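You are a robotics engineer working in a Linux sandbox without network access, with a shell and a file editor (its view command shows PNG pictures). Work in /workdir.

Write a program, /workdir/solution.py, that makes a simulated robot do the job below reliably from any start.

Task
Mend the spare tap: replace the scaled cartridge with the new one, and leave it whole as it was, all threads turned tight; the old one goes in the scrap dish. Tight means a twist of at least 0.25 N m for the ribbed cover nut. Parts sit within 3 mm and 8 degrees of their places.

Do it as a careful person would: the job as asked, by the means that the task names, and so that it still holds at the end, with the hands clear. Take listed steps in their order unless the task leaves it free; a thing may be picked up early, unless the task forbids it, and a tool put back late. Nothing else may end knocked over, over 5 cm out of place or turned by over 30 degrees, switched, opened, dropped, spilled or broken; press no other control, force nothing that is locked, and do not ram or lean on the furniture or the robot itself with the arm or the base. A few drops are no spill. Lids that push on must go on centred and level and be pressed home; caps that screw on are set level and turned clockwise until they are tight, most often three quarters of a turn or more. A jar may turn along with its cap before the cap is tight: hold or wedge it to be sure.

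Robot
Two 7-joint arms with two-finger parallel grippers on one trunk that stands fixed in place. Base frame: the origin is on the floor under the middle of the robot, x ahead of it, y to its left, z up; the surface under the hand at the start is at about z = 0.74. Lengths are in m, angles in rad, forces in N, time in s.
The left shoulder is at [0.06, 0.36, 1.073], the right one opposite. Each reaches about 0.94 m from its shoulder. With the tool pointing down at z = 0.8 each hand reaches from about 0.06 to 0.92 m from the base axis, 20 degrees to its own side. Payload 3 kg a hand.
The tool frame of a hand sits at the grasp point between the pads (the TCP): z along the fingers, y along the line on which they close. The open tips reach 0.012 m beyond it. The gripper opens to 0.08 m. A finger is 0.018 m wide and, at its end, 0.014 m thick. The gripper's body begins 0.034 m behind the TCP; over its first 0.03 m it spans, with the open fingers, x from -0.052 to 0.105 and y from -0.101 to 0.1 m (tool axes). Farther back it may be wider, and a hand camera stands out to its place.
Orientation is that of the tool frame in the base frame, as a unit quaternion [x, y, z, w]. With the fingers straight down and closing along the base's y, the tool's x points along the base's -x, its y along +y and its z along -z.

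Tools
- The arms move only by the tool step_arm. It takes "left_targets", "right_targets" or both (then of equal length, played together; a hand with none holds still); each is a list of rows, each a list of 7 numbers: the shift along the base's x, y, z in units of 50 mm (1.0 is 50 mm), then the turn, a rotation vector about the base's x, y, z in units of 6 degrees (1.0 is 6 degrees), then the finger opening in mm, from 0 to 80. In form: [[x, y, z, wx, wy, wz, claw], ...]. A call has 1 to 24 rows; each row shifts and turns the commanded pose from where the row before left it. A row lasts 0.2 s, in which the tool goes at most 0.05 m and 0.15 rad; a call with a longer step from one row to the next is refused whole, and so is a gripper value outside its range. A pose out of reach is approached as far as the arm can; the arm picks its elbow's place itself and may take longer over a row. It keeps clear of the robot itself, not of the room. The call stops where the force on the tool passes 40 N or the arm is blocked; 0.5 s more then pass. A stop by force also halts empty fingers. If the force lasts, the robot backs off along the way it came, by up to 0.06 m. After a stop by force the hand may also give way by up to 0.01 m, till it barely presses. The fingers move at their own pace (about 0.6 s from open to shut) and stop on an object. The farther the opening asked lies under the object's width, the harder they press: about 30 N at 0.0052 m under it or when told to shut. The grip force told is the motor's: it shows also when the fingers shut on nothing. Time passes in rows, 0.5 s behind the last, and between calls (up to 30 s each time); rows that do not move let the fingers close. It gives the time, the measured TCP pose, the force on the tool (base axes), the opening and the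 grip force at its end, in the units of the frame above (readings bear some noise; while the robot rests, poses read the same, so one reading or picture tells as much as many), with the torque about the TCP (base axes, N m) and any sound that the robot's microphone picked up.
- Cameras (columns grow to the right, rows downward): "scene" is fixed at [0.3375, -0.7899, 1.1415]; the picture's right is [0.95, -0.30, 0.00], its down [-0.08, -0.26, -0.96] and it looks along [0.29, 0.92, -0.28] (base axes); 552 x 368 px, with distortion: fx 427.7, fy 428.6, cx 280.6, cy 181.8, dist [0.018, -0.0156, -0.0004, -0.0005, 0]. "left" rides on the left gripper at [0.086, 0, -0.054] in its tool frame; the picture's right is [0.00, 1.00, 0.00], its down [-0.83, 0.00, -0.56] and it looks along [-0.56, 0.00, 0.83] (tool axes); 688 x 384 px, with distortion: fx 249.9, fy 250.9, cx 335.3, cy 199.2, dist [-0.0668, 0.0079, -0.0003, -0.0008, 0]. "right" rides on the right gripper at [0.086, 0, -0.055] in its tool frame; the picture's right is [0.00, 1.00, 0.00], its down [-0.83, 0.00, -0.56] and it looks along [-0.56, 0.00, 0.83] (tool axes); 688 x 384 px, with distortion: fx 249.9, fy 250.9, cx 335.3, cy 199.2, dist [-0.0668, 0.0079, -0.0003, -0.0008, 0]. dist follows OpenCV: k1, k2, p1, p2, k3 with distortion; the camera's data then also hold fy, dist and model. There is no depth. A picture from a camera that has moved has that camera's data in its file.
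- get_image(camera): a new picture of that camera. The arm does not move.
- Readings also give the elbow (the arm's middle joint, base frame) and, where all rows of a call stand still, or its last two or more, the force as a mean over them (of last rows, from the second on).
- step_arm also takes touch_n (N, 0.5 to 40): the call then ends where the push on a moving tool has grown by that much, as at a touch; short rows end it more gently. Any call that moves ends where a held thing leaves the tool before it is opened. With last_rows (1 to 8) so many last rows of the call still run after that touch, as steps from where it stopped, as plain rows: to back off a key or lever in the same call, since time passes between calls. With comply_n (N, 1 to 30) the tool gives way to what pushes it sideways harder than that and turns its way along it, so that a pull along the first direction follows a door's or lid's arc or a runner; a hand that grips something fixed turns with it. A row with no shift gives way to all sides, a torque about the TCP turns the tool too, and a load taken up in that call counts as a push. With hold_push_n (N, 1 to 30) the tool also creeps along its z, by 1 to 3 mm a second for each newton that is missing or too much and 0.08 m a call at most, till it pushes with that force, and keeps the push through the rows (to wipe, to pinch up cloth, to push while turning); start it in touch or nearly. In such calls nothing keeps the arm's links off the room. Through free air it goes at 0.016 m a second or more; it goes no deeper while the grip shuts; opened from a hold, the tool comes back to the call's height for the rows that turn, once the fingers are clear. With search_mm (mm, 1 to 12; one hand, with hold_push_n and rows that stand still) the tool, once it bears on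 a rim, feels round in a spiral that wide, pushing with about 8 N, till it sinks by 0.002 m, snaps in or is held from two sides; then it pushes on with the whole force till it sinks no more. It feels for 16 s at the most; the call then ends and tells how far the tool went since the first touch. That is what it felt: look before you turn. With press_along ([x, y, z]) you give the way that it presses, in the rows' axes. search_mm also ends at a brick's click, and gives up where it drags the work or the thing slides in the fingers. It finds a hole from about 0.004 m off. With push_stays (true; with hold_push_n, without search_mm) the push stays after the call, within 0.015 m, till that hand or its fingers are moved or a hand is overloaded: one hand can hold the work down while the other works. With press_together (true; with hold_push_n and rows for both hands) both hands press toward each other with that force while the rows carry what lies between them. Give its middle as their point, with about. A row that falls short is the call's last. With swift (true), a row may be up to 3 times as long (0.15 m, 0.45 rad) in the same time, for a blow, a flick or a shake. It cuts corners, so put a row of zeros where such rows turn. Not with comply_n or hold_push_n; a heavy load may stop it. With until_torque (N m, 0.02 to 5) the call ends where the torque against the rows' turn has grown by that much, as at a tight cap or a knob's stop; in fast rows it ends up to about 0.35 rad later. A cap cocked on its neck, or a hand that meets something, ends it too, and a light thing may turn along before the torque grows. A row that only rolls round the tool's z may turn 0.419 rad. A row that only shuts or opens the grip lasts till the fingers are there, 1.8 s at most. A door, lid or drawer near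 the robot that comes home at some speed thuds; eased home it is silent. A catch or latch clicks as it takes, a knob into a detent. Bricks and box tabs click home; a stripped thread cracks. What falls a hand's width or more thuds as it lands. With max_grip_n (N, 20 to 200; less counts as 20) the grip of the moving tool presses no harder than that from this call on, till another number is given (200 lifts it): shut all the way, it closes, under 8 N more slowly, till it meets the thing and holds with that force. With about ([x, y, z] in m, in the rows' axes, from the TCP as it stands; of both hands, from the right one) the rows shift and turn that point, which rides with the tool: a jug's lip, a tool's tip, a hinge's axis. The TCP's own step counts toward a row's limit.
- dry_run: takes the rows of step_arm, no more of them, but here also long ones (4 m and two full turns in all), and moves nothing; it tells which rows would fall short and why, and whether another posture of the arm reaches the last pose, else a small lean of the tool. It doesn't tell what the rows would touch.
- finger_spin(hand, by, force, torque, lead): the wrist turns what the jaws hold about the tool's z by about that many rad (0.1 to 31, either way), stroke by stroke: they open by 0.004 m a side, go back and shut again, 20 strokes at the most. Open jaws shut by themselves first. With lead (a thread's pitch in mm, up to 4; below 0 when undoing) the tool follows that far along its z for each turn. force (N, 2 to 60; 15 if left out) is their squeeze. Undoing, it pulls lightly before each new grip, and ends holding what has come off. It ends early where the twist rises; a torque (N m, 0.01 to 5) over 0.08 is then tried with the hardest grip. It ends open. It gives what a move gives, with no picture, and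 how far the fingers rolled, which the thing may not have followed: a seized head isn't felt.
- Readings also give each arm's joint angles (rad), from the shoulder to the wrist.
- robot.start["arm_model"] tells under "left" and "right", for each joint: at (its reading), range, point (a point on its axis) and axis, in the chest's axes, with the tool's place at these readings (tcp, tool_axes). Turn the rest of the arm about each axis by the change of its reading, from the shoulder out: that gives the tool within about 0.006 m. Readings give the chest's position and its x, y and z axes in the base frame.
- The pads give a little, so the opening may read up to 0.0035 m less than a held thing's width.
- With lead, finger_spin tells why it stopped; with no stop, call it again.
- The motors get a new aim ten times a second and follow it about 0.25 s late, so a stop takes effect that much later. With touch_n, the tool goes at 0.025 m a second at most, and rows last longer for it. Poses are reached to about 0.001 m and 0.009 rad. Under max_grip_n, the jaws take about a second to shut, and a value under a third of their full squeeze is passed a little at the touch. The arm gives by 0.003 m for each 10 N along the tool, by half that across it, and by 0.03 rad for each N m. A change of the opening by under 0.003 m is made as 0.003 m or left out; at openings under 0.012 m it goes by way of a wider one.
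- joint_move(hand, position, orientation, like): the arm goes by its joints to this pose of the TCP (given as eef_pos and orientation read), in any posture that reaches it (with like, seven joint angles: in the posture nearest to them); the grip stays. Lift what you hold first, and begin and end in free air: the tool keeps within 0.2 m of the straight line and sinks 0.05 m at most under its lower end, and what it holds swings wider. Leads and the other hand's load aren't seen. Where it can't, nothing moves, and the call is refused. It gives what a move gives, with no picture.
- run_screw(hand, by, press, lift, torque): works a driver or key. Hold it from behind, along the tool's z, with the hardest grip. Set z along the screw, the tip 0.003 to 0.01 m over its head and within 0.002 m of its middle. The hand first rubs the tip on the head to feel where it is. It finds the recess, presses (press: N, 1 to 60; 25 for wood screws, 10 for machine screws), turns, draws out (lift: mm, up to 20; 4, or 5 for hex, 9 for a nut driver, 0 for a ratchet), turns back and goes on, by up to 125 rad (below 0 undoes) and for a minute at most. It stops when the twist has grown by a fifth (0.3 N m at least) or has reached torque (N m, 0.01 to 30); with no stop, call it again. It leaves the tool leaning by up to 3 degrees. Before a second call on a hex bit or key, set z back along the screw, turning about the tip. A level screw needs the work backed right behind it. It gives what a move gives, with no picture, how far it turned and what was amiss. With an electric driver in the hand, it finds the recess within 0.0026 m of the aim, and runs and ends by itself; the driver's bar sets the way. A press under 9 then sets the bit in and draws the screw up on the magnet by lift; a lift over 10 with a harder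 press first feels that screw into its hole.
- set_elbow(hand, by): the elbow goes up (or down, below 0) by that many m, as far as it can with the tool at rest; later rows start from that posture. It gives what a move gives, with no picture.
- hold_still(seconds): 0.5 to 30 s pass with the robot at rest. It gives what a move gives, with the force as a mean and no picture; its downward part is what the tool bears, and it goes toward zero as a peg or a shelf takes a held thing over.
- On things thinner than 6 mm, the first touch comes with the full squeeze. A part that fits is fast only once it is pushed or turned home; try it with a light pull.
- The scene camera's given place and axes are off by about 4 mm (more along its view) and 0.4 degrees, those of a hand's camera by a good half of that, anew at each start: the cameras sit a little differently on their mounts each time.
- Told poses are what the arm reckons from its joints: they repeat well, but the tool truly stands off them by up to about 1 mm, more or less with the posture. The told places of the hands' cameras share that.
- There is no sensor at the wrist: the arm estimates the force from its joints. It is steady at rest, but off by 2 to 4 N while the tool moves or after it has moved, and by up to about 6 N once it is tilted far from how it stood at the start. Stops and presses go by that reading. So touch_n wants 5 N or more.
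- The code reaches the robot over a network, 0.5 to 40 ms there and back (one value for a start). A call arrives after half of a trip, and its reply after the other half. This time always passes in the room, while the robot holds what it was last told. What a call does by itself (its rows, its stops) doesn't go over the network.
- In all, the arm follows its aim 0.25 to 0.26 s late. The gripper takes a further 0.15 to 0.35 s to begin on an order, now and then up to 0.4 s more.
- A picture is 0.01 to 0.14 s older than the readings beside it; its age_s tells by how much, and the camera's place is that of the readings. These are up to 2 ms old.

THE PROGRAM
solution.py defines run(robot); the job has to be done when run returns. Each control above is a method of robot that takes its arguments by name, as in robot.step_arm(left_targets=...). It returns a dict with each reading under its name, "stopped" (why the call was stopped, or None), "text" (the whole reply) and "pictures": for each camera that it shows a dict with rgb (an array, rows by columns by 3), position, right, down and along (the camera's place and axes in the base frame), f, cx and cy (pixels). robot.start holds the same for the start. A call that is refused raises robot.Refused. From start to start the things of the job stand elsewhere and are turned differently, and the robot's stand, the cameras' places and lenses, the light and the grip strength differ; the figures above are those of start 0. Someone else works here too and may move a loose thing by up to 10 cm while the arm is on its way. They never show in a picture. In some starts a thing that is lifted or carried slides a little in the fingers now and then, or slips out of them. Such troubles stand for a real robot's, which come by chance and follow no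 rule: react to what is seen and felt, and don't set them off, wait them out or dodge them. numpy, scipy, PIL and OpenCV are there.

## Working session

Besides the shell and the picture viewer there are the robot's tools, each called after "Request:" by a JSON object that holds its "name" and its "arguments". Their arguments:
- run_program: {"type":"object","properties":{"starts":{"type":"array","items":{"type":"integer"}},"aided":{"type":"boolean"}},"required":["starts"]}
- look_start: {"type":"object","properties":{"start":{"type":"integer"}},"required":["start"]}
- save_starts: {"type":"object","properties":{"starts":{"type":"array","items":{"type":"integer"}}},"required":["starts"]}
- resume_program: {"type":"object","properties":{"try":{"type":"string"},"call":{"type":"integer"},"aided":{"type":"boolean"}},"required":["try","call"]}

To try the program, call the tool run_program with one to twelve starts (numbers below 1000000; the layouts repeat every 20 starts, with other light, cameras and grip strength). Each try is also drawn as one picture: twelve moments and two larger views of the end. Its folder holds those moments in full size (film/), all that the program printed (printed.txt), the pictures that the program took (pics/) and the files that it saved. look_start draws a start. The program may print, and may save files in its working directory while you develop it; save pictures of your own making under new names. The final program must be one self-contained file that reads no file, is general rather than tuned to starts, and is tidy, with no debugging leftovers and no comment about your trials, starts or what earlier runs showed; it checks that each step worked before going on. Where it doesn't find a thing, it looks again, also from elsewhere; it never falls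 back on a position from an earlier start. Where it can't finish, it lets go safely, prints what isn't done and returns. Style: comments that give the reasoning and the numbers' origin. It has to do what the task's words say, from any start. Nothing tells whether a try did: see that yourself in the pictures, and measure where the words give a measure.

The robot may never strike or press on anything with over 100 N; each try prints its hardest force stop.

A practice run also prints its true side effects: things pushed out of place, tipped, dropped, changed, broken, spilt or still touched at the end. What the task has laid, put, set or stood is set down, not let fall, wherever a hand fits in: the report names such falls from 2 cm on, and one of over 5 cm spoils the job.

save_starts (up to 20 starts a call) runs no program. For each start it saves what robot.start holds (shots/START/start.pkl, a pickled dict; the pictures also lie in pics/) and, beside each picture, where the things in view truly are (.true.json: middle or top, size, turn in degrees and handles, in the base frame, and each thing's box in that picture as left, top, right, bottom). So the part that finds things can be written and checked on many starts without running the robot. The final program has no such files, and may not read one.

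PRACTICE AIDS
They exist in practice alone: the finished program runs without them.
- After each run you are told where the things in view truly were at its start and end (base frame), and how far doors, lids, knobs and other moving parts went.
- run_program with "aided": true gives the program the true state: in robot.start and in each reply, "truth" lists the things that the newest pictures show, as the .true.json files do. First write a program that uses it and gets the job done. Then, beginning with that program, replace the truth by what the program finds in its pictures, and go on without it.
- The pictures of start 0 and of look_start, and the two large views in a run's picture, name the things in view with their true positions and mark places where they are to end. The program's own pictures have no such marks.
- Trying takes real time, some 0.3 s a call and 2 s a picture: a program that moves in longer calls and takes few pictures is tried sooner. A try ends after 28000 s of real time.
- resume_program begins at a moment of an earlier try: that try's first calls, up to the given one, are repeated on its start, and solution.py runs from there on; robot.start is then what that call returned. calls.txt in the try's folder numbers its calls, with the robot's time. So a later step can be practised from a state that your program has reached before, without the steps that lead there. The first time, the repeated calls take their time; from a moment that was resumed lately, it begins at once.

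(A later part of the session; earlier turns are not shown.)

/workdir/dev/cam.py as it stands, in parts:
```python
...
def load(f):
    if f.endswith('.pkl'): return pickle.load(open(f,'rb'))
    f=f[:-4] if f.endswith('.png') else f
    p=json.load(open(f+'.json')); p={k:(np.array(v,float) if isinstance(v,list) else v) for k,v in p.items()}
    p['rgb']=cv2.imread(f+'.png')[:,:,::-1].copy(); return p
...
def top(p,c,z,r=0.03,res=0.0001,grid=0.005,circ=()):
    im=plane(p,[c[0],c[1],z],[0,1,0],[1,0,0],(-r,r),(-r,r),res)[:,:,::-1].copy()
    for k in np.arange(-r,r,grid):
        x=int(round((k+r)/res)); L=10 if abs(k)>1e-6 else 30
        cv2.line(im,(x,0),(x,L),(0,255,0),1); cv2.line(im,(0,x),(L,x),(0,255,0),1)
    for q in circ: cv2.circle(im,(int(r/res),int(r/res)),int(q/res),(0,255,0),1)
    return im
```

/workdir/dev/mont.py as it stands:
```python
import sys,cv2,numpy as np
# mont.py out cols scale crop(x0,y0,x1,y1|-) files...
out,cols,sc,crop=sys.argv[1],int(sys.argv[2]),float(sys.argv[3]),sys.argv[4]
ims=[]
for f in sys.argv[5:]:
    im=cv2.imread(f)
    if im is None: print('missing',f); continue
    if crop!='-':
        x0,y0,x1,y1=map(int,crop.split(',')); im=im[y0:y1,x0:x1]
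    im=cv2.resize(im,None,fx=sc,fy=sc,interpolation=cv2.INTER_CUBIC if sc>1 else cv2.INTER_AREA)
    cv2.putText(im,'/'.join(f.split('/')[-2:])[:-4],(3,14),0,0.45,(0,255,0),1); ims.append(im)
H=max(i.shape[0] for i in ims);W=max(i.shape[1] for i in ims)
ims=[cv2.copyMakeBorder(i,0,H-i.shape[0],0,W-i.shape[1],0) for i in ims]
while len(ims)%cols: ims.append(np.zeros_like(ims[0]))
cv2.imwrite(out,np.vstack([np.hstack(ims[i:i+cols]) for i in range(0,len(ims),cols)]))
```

View /workdir/v/a.png

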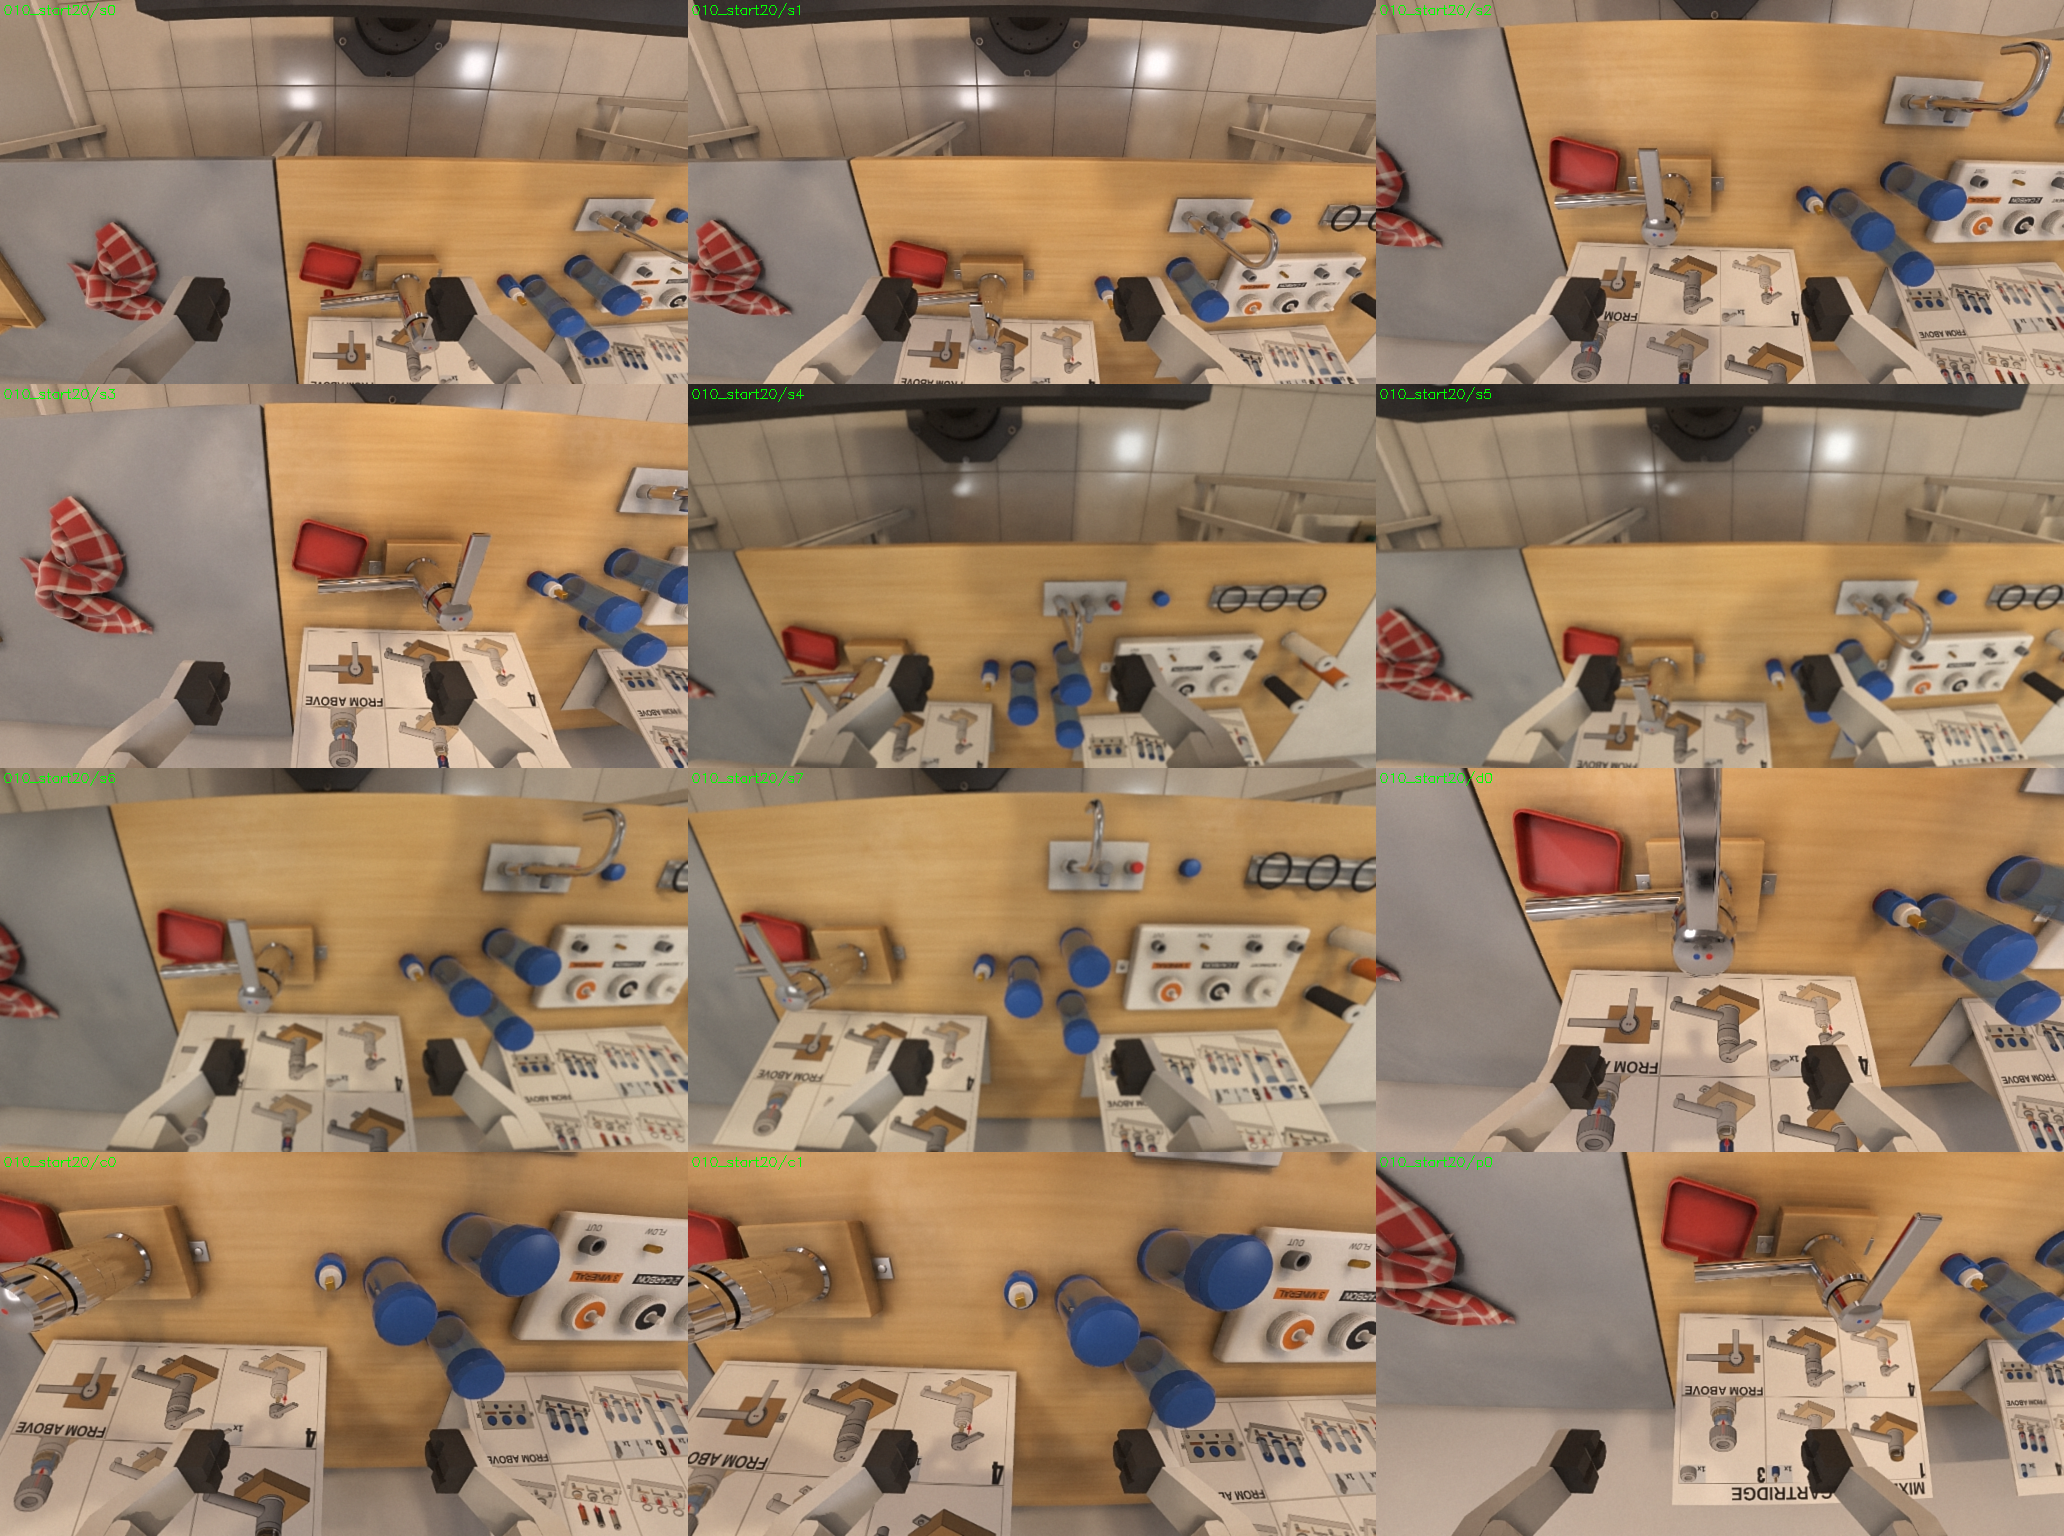

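```bash
cd /workdir; python dev/mont.py v/a.png 3 1 - runs/011_start34/{h0,h1,h2,n0,o0,g2,g3,g4,g5,in0,k0,k1,k2,k3,k4,h3,h4}.png runs/008_start14/in0.png
```

```text
(no output)
```

View /workdir/v/a.png

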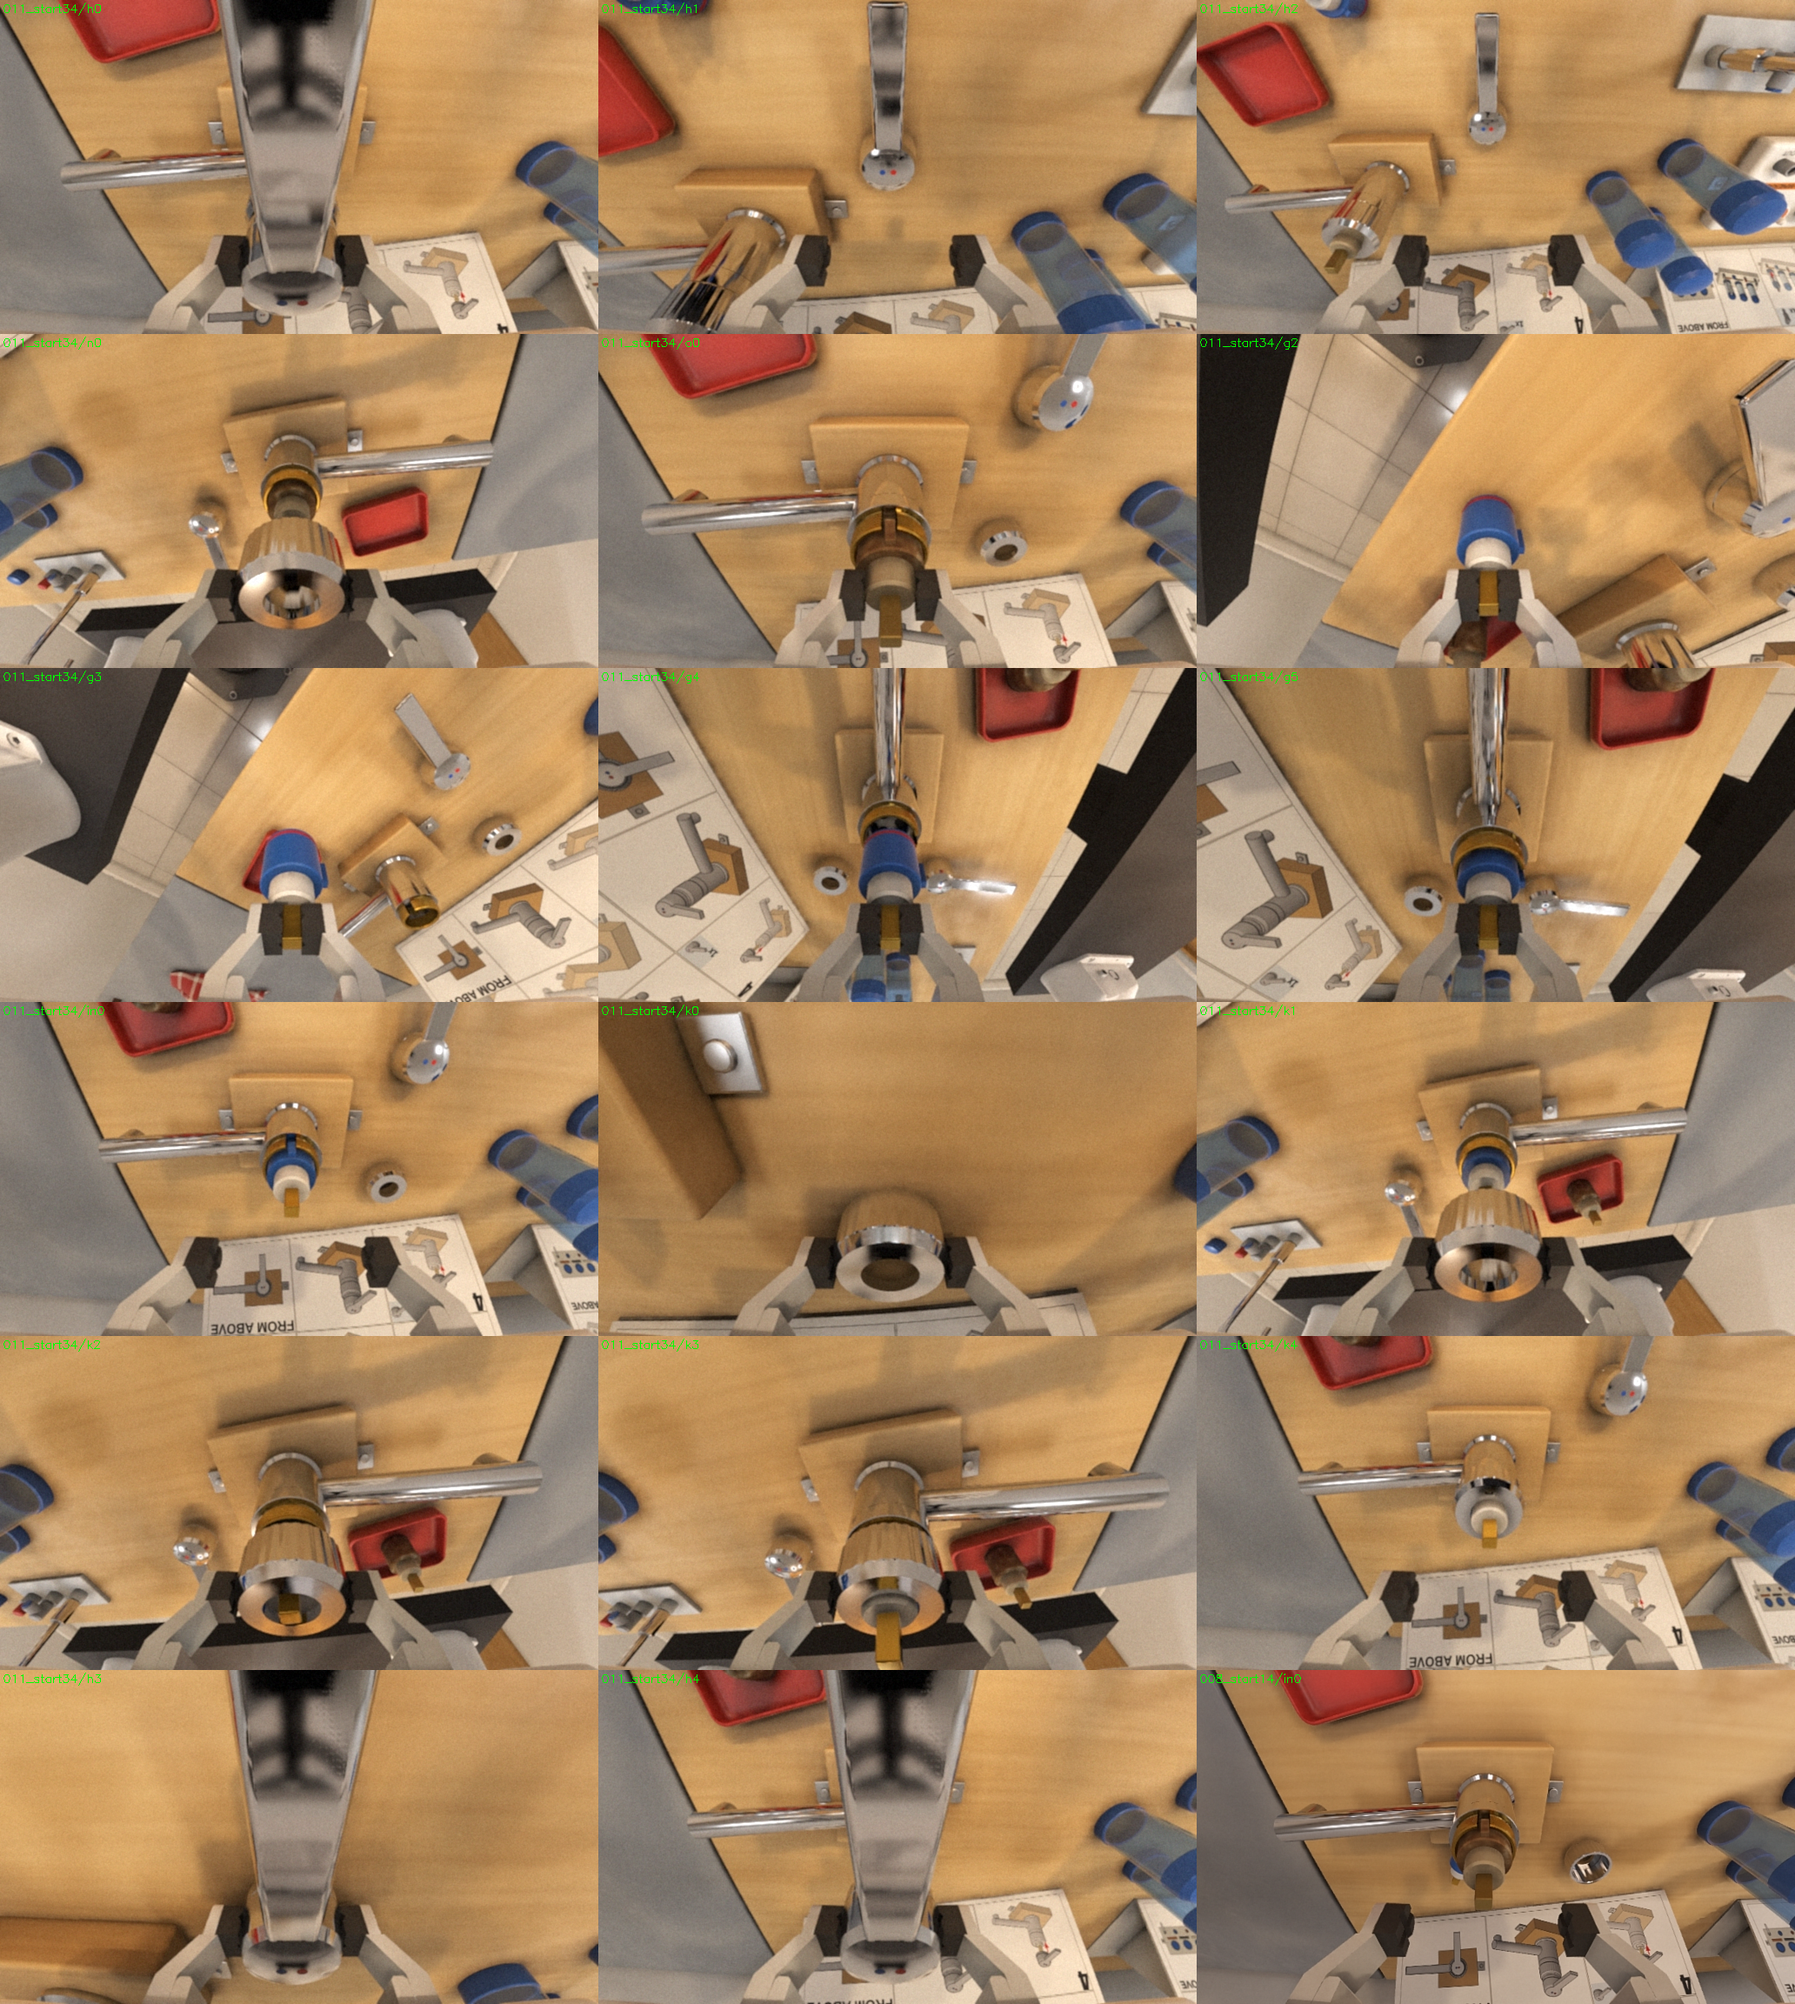

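```bash
cd /workdir; cat > dev/t1.py <<'E'
import sys; sys.path.insert(0,'dev')
from cam import *
import glob
rows=[]
for s in (20,21,23,24,25,26,27,28,29):
    T=pickle.load(open(f'runs/010_start{s}/truth.pkl','rb'))
    c=T['ribbed cover nut']['centre']; ims=[]
    for n in ['s1','s2','s3','s6','s7']+['d%d'%i for i in range(8)]:
        p=load(f'runs/010_start{s}/{n}.pkl')
        ims.append(top(p,c,0.901,r=0.028,res=0.0004,grid=1))
    rows.append(np.hstack(ims))
cv2.imwrite('v/a.png',np.vstack(rows))
print(p.keys(), p['age_s'])
E
python dev/t1.py; ls runs/011_start34/pics | head -5; cat runs/011_start34/pics/$(ls runs/011_start34/pics | grep json | head -1)
```

```text
dict_keys(['position', 'right', 'down', 'along', 'f', 'cx', 'cy', 'fy', 'dist', 'model', 'age_s', 'rgb', 'truth', 'left_pos', 'left_quat', 'left_opening', 'right_pos', 'right_quat', 'right_opening']) 0.048
000_left.json
000_left.png
000_right.json
000_right.png
000_scene.json
{"position": [0.4501, 0.0353, 1.2464], "right": [0.0008, 1.0, 0.0007], "down": [0.8275, -0.001, 0.5615], "along": [0.5615, 0.0001, -0.8275], "f": 249.9, "cx": 335.3, "cy": 199.2, "fy": 250.9, "dist": [-0.0668, 0.0079, -0.0003, -0.0008, 0], "model": "radial", "age_s": 0.042}
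```

View /workdir/v/a.png

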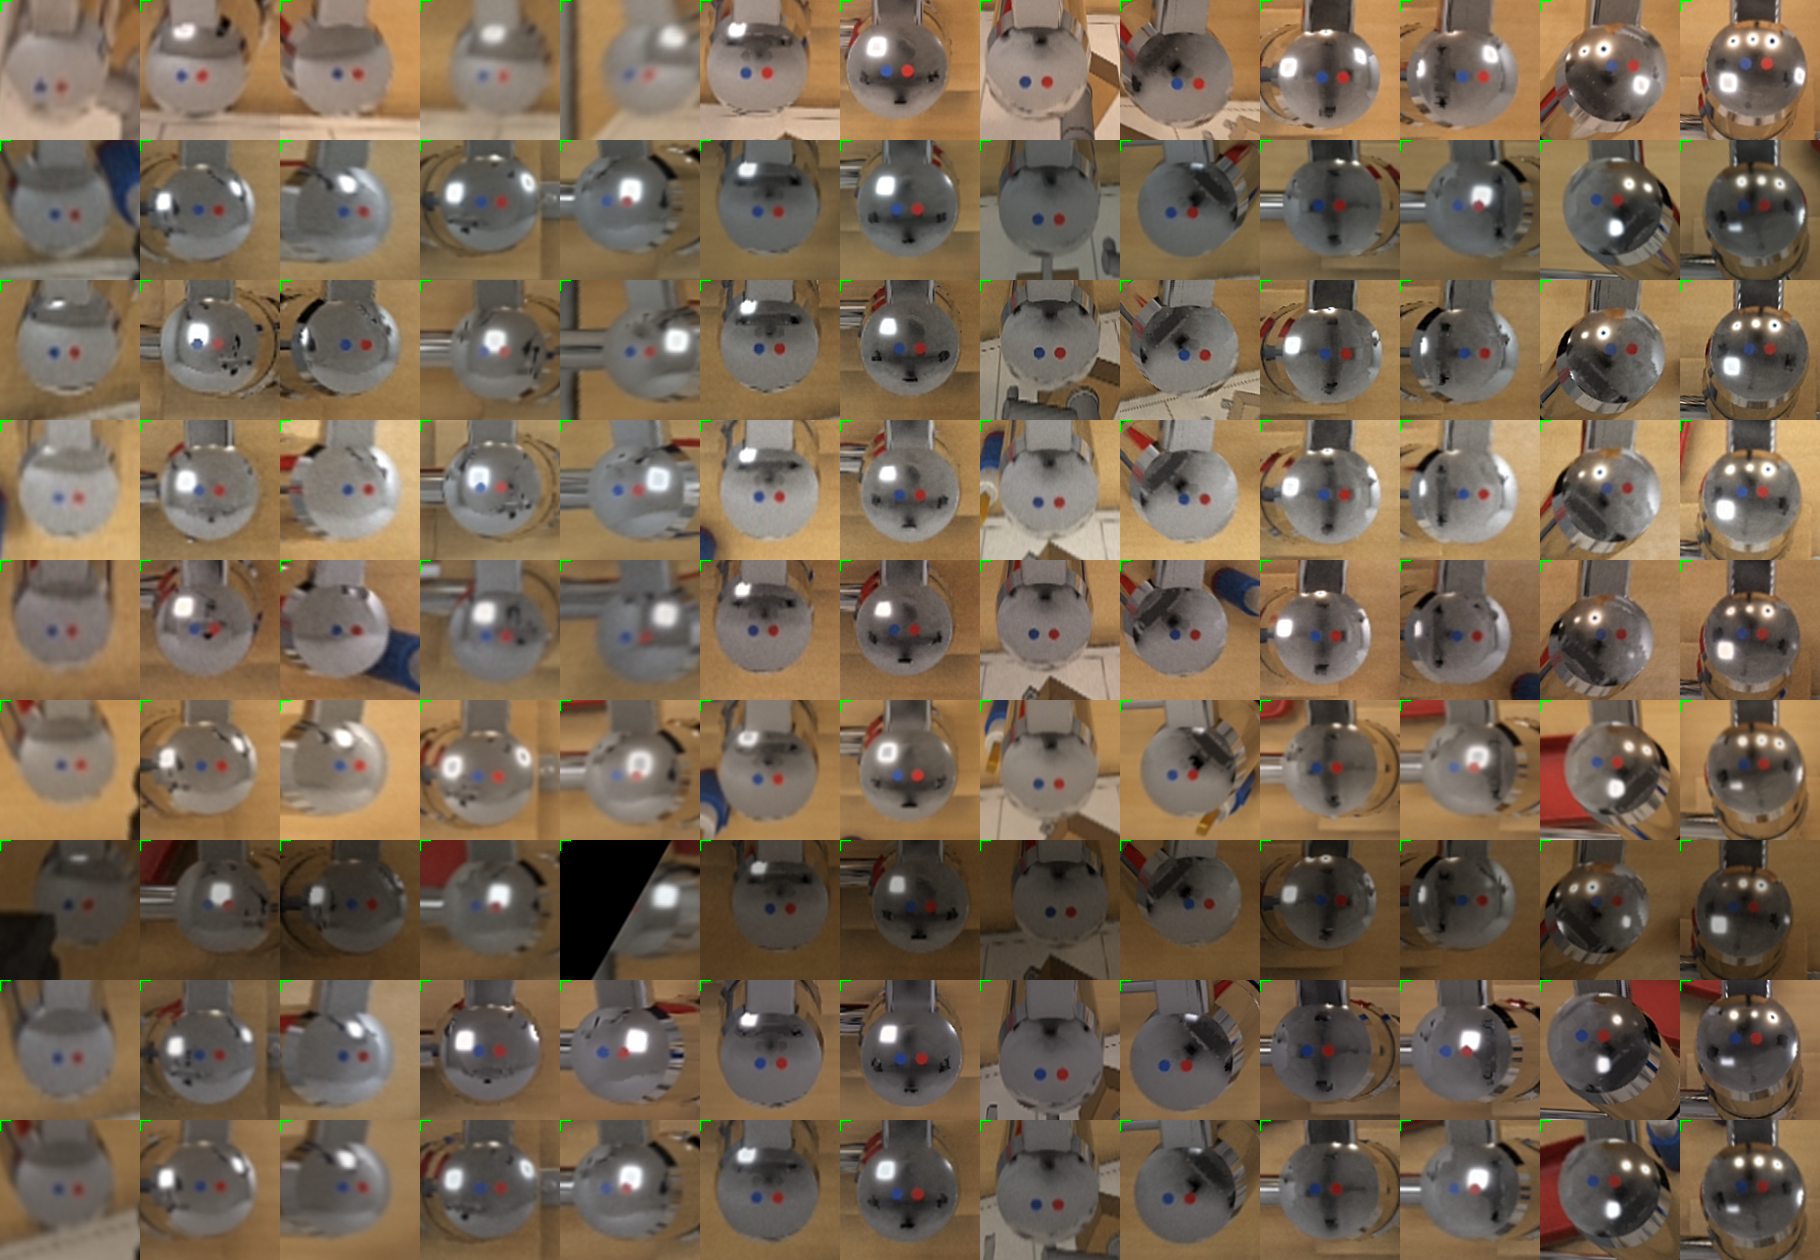

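```bash
mkdir -p /workdir/src; cd /workdir; cat > dev/t2.py <<'E'
import sys; sys.path.insert(0,'dev')
from cam import *
def feat(rgb):
    L=np.log(cv2.GaussianBlur(rgb.astype(np.float32),(0,0),0.8)+4)
    return np.dstack([L[...,0]-L[...,1],L[...,2]-L[...,1],L.mean(2)])
rows=[]
for s,n in ((20,'c0'),(21,'s2'),(25,'s6'),(27,'s2'),(28,'p0')):
    p=load(f'runs/010_start{s}/{n}.pkl'); F=feat(p['rgb'])
    x=F[::4,::4].reshape(-1,3); m=x[(x[:,1]<-0.25)&(x[:,0]>0)&(x[:,0]<0.7)]; w=np.median(m,0)
    for i in range(5): w=np.median(x[np.hypot(*(x-w)[:,:2].T)<0.12],0)
    print(s,w)
    D=F-w
    cm=lambda v,lo,hi: cv2.applyColorMap(np.uint8(np.clip((v-lo)/(hi-lo),0,1)*255),cv2.COLORMAP_TURBO)
    rows.append(np.hstack([p['rgb'][:,:,::-1],cm(D[...,0],-0.4,0.4),cm(D[...,1],-0.6,0.6)]))
cv2.imwrite('v/a.png',cv2.resize(np.vstack(rows),None,fx=0.8,fy=0.8,interpolation=cv2.INTER_AREA))
E
python dev/t2.py
```

```text
20 [ 0.2893 -0.4392  4.7914]
21 [ 0.1921 -0.372   4.7357]
25 [ 0.2047 -0.3687  4.8035]
27 [ 0.2896 -0.5154  4.2487]
28 [ 0.2489 -0.3604  4.626 ]
```

View /workdir/v/a.png

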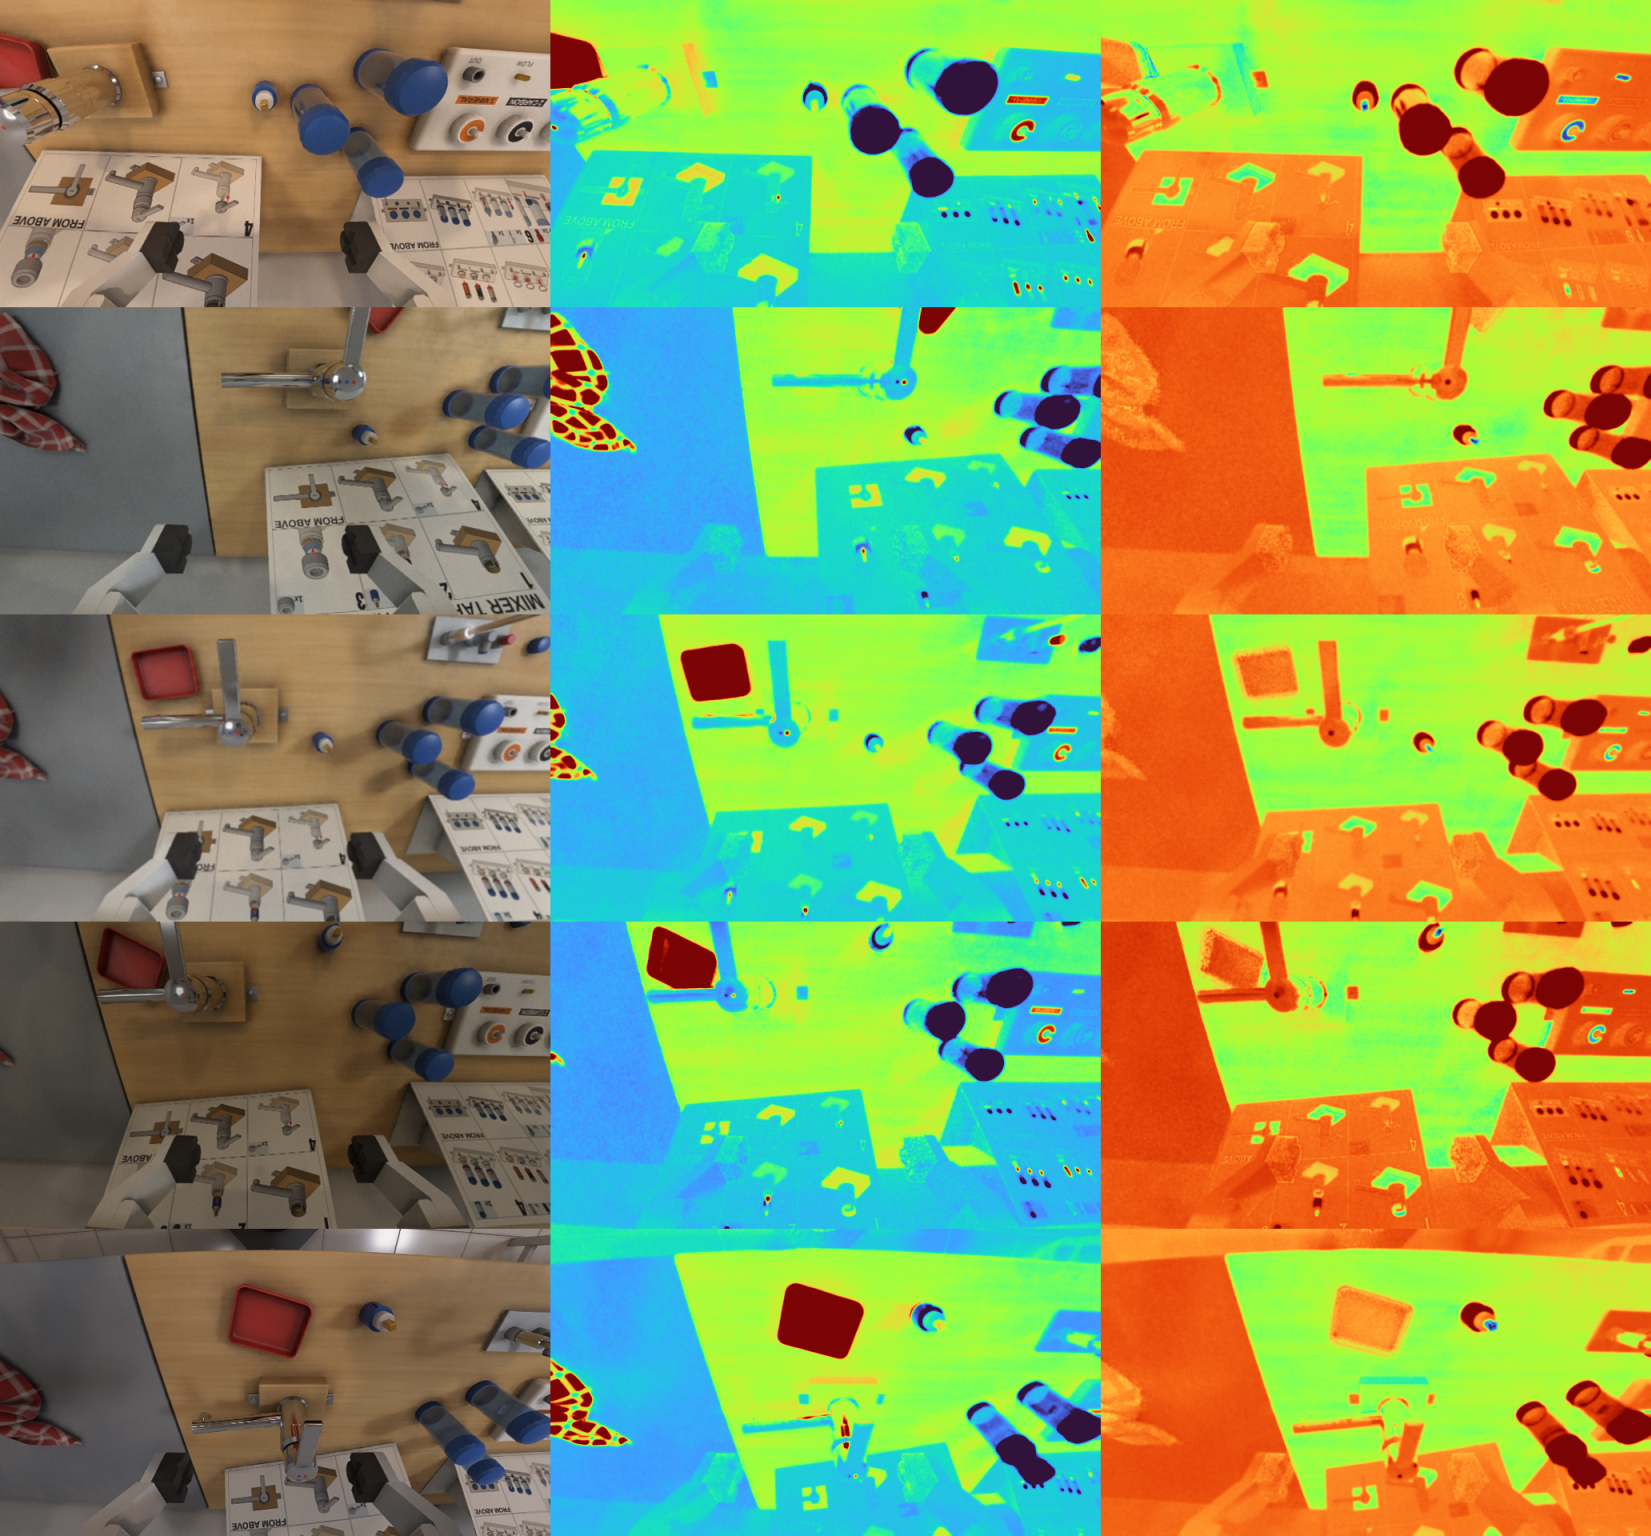

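```bash
cd /workdir; cat > src/a_head.py <<'E'
import itertools

import cv2
import numpy as np
from scipy import ndimage
from scipy.optimize import least_squares
from scipy.spatial.transform import Rotation

TABLE = 0.740
UP = np.array([0.0, 0.0, 1.0])
DOWN = np.diag([-1.0, 1.0, -1.0])
CAMERA = np.array([0.086, 0.0, -0.054])
DOT_GAP = 0.008
DOTS_Z = 0.902


def rot(axis, degrees):
    """Rotation matrix (or a stack of them) about x, y or z."""
    angle = np.radians(np.asarray(degrees, float))
    vector = angle[..., None] * np.eye(3)['xyz'.index(axis)]
    return Rotation.from_rotvec(vector).as_matrix()


def heading(vector):
    return float(np.degrees(np.arctan2(vector[1], vector[0])))


def flat(degrees):
    """Level unit vector with this heading."""
    return np.array([np.cos(np.radians(degrees)), np.sin(np.radians(degrees)), 0.0])


def wrap(degrees, period=360.0):
    return (degrees + period / 2) % period - period / 2


def at(point, z):
    return np.array([point[0], point[1], z])


def ramp(value, low, high):
    return np.clip((value - low) / (high - low), 0, 1)

E
cat > src/b_view.py <<'E'

class Camera:
    """What is learnt about a hand camera: how it sits on its mount, and how it shows the wood."""

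    def __init__(self):
        self.mount = np.zeros(6)
        self.wood = None


class View:
    def __init__(self, picture, camera, tcp, axes, opening):
        self.picture, self.camera = picture, camera
        self.tcp, self.axes = tcp, axes
        log = np.log(cv2.GaussianBlur(picture['rgb'].astype(np.float32), (0, 0), 0.6) + 4)
        chroma = np.dstack([log[..., 0] - log[..., 1], log[..., 2] - log[..., 1], log.mean(2)])
        if camera.wood is None:
            camera.wood = wood_colour(chroma)
        self.a, self.b, self.light = np.moveaxis(chroma - camera.wood, 2, 0)
        self.clear = np.ones(self.a.shape, np.uint8)
        self.clear[-10:] = 0
        for side in (-1, 1):
            gap = opening / 2
            corners = [(x, side * (gap + y), z) for x in (-0.0105, 0.0105)
                       for y, z in ((0, 0.013), (0.016, 0.013), (0, -0.012), (0.006, -0.03), (0.04, -0.036))]
            outline = self.project(tcp + np.array(corners) @ axes.T)[0]
            cv2.fillConvexPoly(self.clear, cv2.convexHull(outline.astype(np.int32)), 0)

    def place(self, mount=None):
        mount = self.camera.mount if mount is None else mount
        p = self.picture
        axes = np.array([p['right'], p['down'], p['along']])
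        return np.array(p['position']) + mount[:3] @ axes, Rotation.from_rotvec(mount[3:]).as_matrix() @ axes

    def project(self, points, mount=None):
        """Pixels of base-frame points, and which of them fall inside the picture."""
        p = self.picture
        origin, axes = self.place(mount)
        local = (points - origin) @ axes.T
        depth = np.maximum(local[..., 2], 1e-3)
        x, y = local[..., 0] / depth, local[..., 1] / depth
        k1, k2, p1, p2, k3 = p['dist']
        r2 = np.minimum(x * x + y * y, 5.0)
        gain = 1 + r2 * (k1 + r2 * (k2 + r2 * k3))
        u = p['cx'] + p['f'] * (x * gain + 2 * p1 * x * y + p2 * (r2 + 2 * x * x))
        v = p['cy'] + p['fy'] * (y * gain + 2 * p2 * x * y + p1 * (r2 + 2 * y * y))
        rows, columns = self.a.shape
        inside = (r2 < 5.0) & (u >= 0) & (v >= 0) & (u < columns - 1) & (v < rows - 1)
        return np.stack([u, v], -1), inside

    def sample(self, image, points):
        """Values of an image at a 2-d array of points, and whether the camera sees them past the fingers."""
        pixels, inside = self.project(points)
        pixels = np.where(inside[..., None], pixels, -5).astype(np.float32)
        seen = cv2.remap(self.clear, pixels, None, cv2.INTER_NEAREST) > 0
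        return cv2.remap(image, pixels, None, cv2.INTER_LINEAR), seen


def wood_colour(chroma):
    """The commonest yellowish-brown colour in a picture of the bench."""
    colours = chroma[::4, ::4].reshape(-1, 3)
    wood = np.median(colours[(colours[:, 1] < -0.25) & (colours[:, 0] > 0) & (colours[:, 0] < 0.7)], 0)
    for _ in range(5):
        wood = np.median(colours[np.hypot(*(colours - wood)[:, :2].T) < 0.12], 0)
    return wood


def level_grid(centre, reach, step):
    ticks = np.arange(-reach, reach + step / 2, step)
    x, y = np.meshgrid(ticks, ticks, indexing='ij')
    return centre + np.dstack([x, y, 0 * x])


def dot_pairs(view, centre, reach, count=1):
    """Red and blue dots side by side in the level plane through centre: [(strength, red, blue)]."""
    step = 0.001 if reach > 0.06 else 0.0004
    grid = level_grid(centre, reach, step)
    colour, seen = view.sample(np.dstack([view.a, view.b]), grid)

    def blur(image, size):
        return cv2.GaussianBlur(image, (0, 0), size / step)

    def shifted(image, offset):
        return cv2.warpAffine(image, np.float32([[1, 0, -offset[1] / step], [0, 1, -offset[0] / step]]),
                              image.shape[::-1])

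    a, b = blur(colour[..., 0], 0.0008), blur(colour[..., 1], 0.0008)
    disc = cv2.getStructuringElement(cv2.MORPH_ELLIPSE, (int(0.010 / step) | 1,) * 2)
    red = cv2.morphologyEx(a + 0.4 * b, cv2.MORPH_TOPHAT, disc) * seen
    blue = cv2.morphologyEx(b + 0.2 * a, cv2.MORPH_TOPHAT, disc) * seen
    grey = blur(((b > 0.15) & (b < 0.8) & (a < 0.05)).astype(np.float32), 0.008)
    offsets = [flat(angle) * DOT_GAP / 2 for angle in range(0, 360, 15)]
    scores = np.array([np.minimum(shifted(red - blue, o), shifted(blue - red, -o)) for o in offsets])
    best = scores.max(0) * ramp(grey, 0.3, 0.6)
    pairs = []
    for _ in range(count):
        cell = np.unravel_index(best.argmax(), best.shape)
        if best[cell] < 0.06:
            break
        dots = []
        for image, sign in ((red, 1), (blue, -1)):
            dot = grid[cell] + sign * offsets[scores[:, cell[0], cell[1]].argmax()]
            for _ in range(3):
                near = np.linalg.norm(grid - dot, axis=2) < 0.0037
                weight = np.maximum(image[near] - 0.4 * image[near].max(), 1e-9)
                dot = weight @ grid[near] / weight.sum()
            dots.append(dot)
        pairs.append((float(best[cell]), *dots))
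        best[np.linalg.norm(grid - grid[cell], axis=2) < 0.015] = 0
    return pairs
E
cat > dev/off.py <<'E'
import sys,pickle,json,glob,os,time
sys.path.insert(0,'/workdir/dev')
import numpy as np,cv2
np.set_printoptions(precision=4, suppress=True, linewidth=170)
src=''.join(open(f).read() for f in sorted(glob.glob('/workdir/src/[a-z]_*.py')))
open('/workdir/dev/sol.py','w').write(src)
from sol import *
def V(f,cams):
    p=pickle.load(open(f,'rb'))
    h=min(('left','right'),key=lambda h:np.linalg.norm(p[h+'_pos']-p['position']))
    v=View(p,cams.setdefault(h,Camera()),p[h+'_pos'],Rotation.from_quat(p[h+'_quat']).as_matrix(),p[h+'_opening']); v.hand=h; v.name=f
    return v
def bgr(v): return v.picture['rgb'][:,:,::-1].copy()
def grid_im(ims,cols):
    H=max(i.shape[0] for i in ims);W=max(i.shape[1] for i in ims)
    ims=[cv2.copyMakeBorder(i,0,H-i.shape[0],0,W-i.shape[1],0) for i in ims]
    while len(ims)%cols: ims.append(np.zeros_like(ims[0]))
    return np.vstack([np.hstack(ims[i:i+cols]) for i in range(0,len(ims),cols)])
E
cat > dev/t3.py <<'E'
from off import *
def bundle(views,guess,cam):
    obs=[]
    for v in views:
        q=dot_pairs(v,guess,0.02)
        if q: obs.append((v,v.project(np.array(q[0][1:]))[0]))
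    def res(x):
        d=flat(x[3])*x[4]/2; P=np.array([x[:3]+d,x[:3]-d]); m=x[5:]
        return np.r_[np.concatenate([(v.project(P,m)[0]-uv).ravel() for v,uv in obs])/0.5,m[:3]/0.002,m[3:]/0.005]
    s=least_squares(res,np.r_[guess,90,0.008,np.zeros(6)],loss='soft_l1',x_scale=np.r_[[1e-3]*3,1,1e-3,[1e-3]*3,[3e-3]*3])
    return s.x,s.fun[:-6].reshape(-1,4)*0.5
for s in (20,21,23,24,25,26,27,28,29):
    T=pickle.load(open(f'runs/010_start{s}/truth.pkl','rb')); c=np.array(T['ribbed cover nut']['centre']); cams={}
    S=[V(f'runs/010_start{s}/s{i}.pkl',cams) for i in (2,6,0,1,3,4,5,7)]
    out=[]
    for v in S:
        t=time.time(); q=dot_pairs(v,np.array([0.55,0,DOTS_Z]),0.3,3)
        out.append(' '.join(('*' if np.linalg.norm((r+b)[:2]/2-c[:2])<0.012 else '')+'%.2f'%k for k,r,b in q))
    print(s,' | '.join(out),round(time.time()-t,2))
    D=[V(f'runs/010_start{s}/d{i}.pkl',cams) for i in range(8)]
    x,r=bundle(D,at(c,DOTS_Z),None)
    print('    ',D[0].hand,len(r),((x[:3]-at(c,0.9))*1000).round(1),round(x[3],1),round(x[4]*1000,2),(x[5:8]*1000).round(1),np.degrees(x[8:]).round(2),'rms',np.sqrt((r**2).mean(1)).round(1))
E
python dev/t3.py
```

```text
20 *0.25 0.14 0.12 | *0.15 0.11 0.09 | *0.13 0.11 0.10 | *0.11 0.07 | *0.20 0.13 0.11 | 0.06 0.06 | 0.09 0.07 0.06 | *0.15 0.11 0.06 0.26
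     right 8 [-1.2 -1.6  4.2] 90.5 8.03 [ 3.7 -1.1  3.8] [0.16 0.03 0.25] rms [0.3 0.1 0.1 0.2 0.5 0.1 0.2 0.2]
21 *0.42 0.12 0.11 | *0.42 0.13 0.12 | *0.15 0.11 0.08 | *0.21 0.08 0.06 | *0.33 0.15 0.09 | 0.06 | *0.23 | *0.28 0.15 0.13 0.25
     left 8 [-0.7  0.3  4.8] 90.0 7.98 [ 1.2 -0.   3.1] [ 0.27 -0.    0.07] rms [0.1 0.5 0.5 0.3 0.1 0.5 0.1 0.1]
23 0.21 *0.20 0.14 | *0.20 0.16 0.12 | 0.10 0.09 0.09 | *0.25 0.13 0.10 | *0.44 0.13 0.13 | *0.18 0.13 0.08 | *0.24 0.09 0.08 | *0.30 0.09 0.08 0.26
     right 8 [-0.8  1.6  2.5] 89.9 8.05 [ 1.8 -0.3  3. ] [ 0.29 -0.04  0.01] rms [0.2 0.1 0.1 0.2 0.2 0.3 0.3 0.1]
24 *0.27 0.14 0.13 | *0.23 0.17 0.14 | *0.14 0.10 0.08 | *0.16 0.08 0.08 | *0.36 0.13 0.11 | *0.20 0.12 0.10 | *0.23 0.15 0.09 | *0.34 0.08 0.21
     right 8 [ 1.1 -0.   3.4] 90.2 7.9 [ 0.8 -0.4  2.4] [0.14 0.13 0.03] rms [0.1 0.3 0.3 0.3 0.5 0.3 0.4 0.5]
25 *0.36 0.13 0.10 | *0.31 0.10 0.09 | 0.11 0.10 0.08 | *0.15 0.08 0.08 | *0.26 0.11 0.09 | 0.14 0.06 | *0.15 0.07 0.07 | *0.27 0.07 0.2
     right 8 [ 0.5 -1.   3.6] 89.9 8.01 [ 1.4  0.9 -1.3] [ 0.29 -0.11 -0.02] rms [0.2 0.3 0.2 0.2 0.2 0.1 0.2 0.2]
26 *0.41 0.15 0.10 | *0.37 0.17 0.13 | *0.16 0.11 0.07 | *0.17 0.09 0.08 | *0.35 0.14 0.11 |  | *0.18 0.11 0.07 | *0.20 0.15 0.08 0.25
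     left 8 [0.2 0.4 3.7] 89.9 7.92 [ 0.9 -1.  -1.9] [-0.06 -0.17 -0.03] rms [0.1 0.3 0.3 0.3 0.2 0.3 0.1 0.2]
27 *0.23 0.18 0.17 | *0.27 0.12 0.12 | 0.20 *0.17 0.15 | *0.19 0.18 0.16 | *0.43 0.18 0.13 | 0.14 *0.13 0.06 | 0.15 0.12 0.09 | 0.09 0.07 0.06 0.26
     right 8 [-0.8  0.6  3.5] 90.0 7.96 [-3.4  0.7 -0.8] [ 0.18 -0.03  0.  ] rms [0.1 0.2 0.2 0.2 0.2 0.1 0.4 0.3]
28 *0.38 0.13 0.13 | *0.41 0.21 0.14 | *0.14 0.09 0.09 | *0.19 0.13 0.13 | *0.31 0.13 0.11 | *0.24 0.11 0.10 | *0.28 0.08 0.07 | *0.39 0.18 0.2
     left 8 [-0.4 -0.5  4.9] 90.0 7.97 [-0.7 -2.5  3.6] [-0.03 -0.02 -0.04] rms [0.1 0.  0.2 0.1 0.4 0.4 0.2 0.2]
29 *0.38 0.10 0.10 | *0.43 0.16 0.14 | *0.14 0.09 0.09 | *0.17 0.09 0.08 | *0.33 0.12 0.10 | 0.11 | *0.23 0.10 0.07 | *0.25 0.17 0.07 0.24
     left 8 [ 0.4 -0.2  4.7] 89.5 8.01 [ 1.1 -0.3  3.3] [ 0.03 -0.01  0.04] rms [0.1 0.  0.1 0.4 0.1 0.4 0.1 0.2]
```

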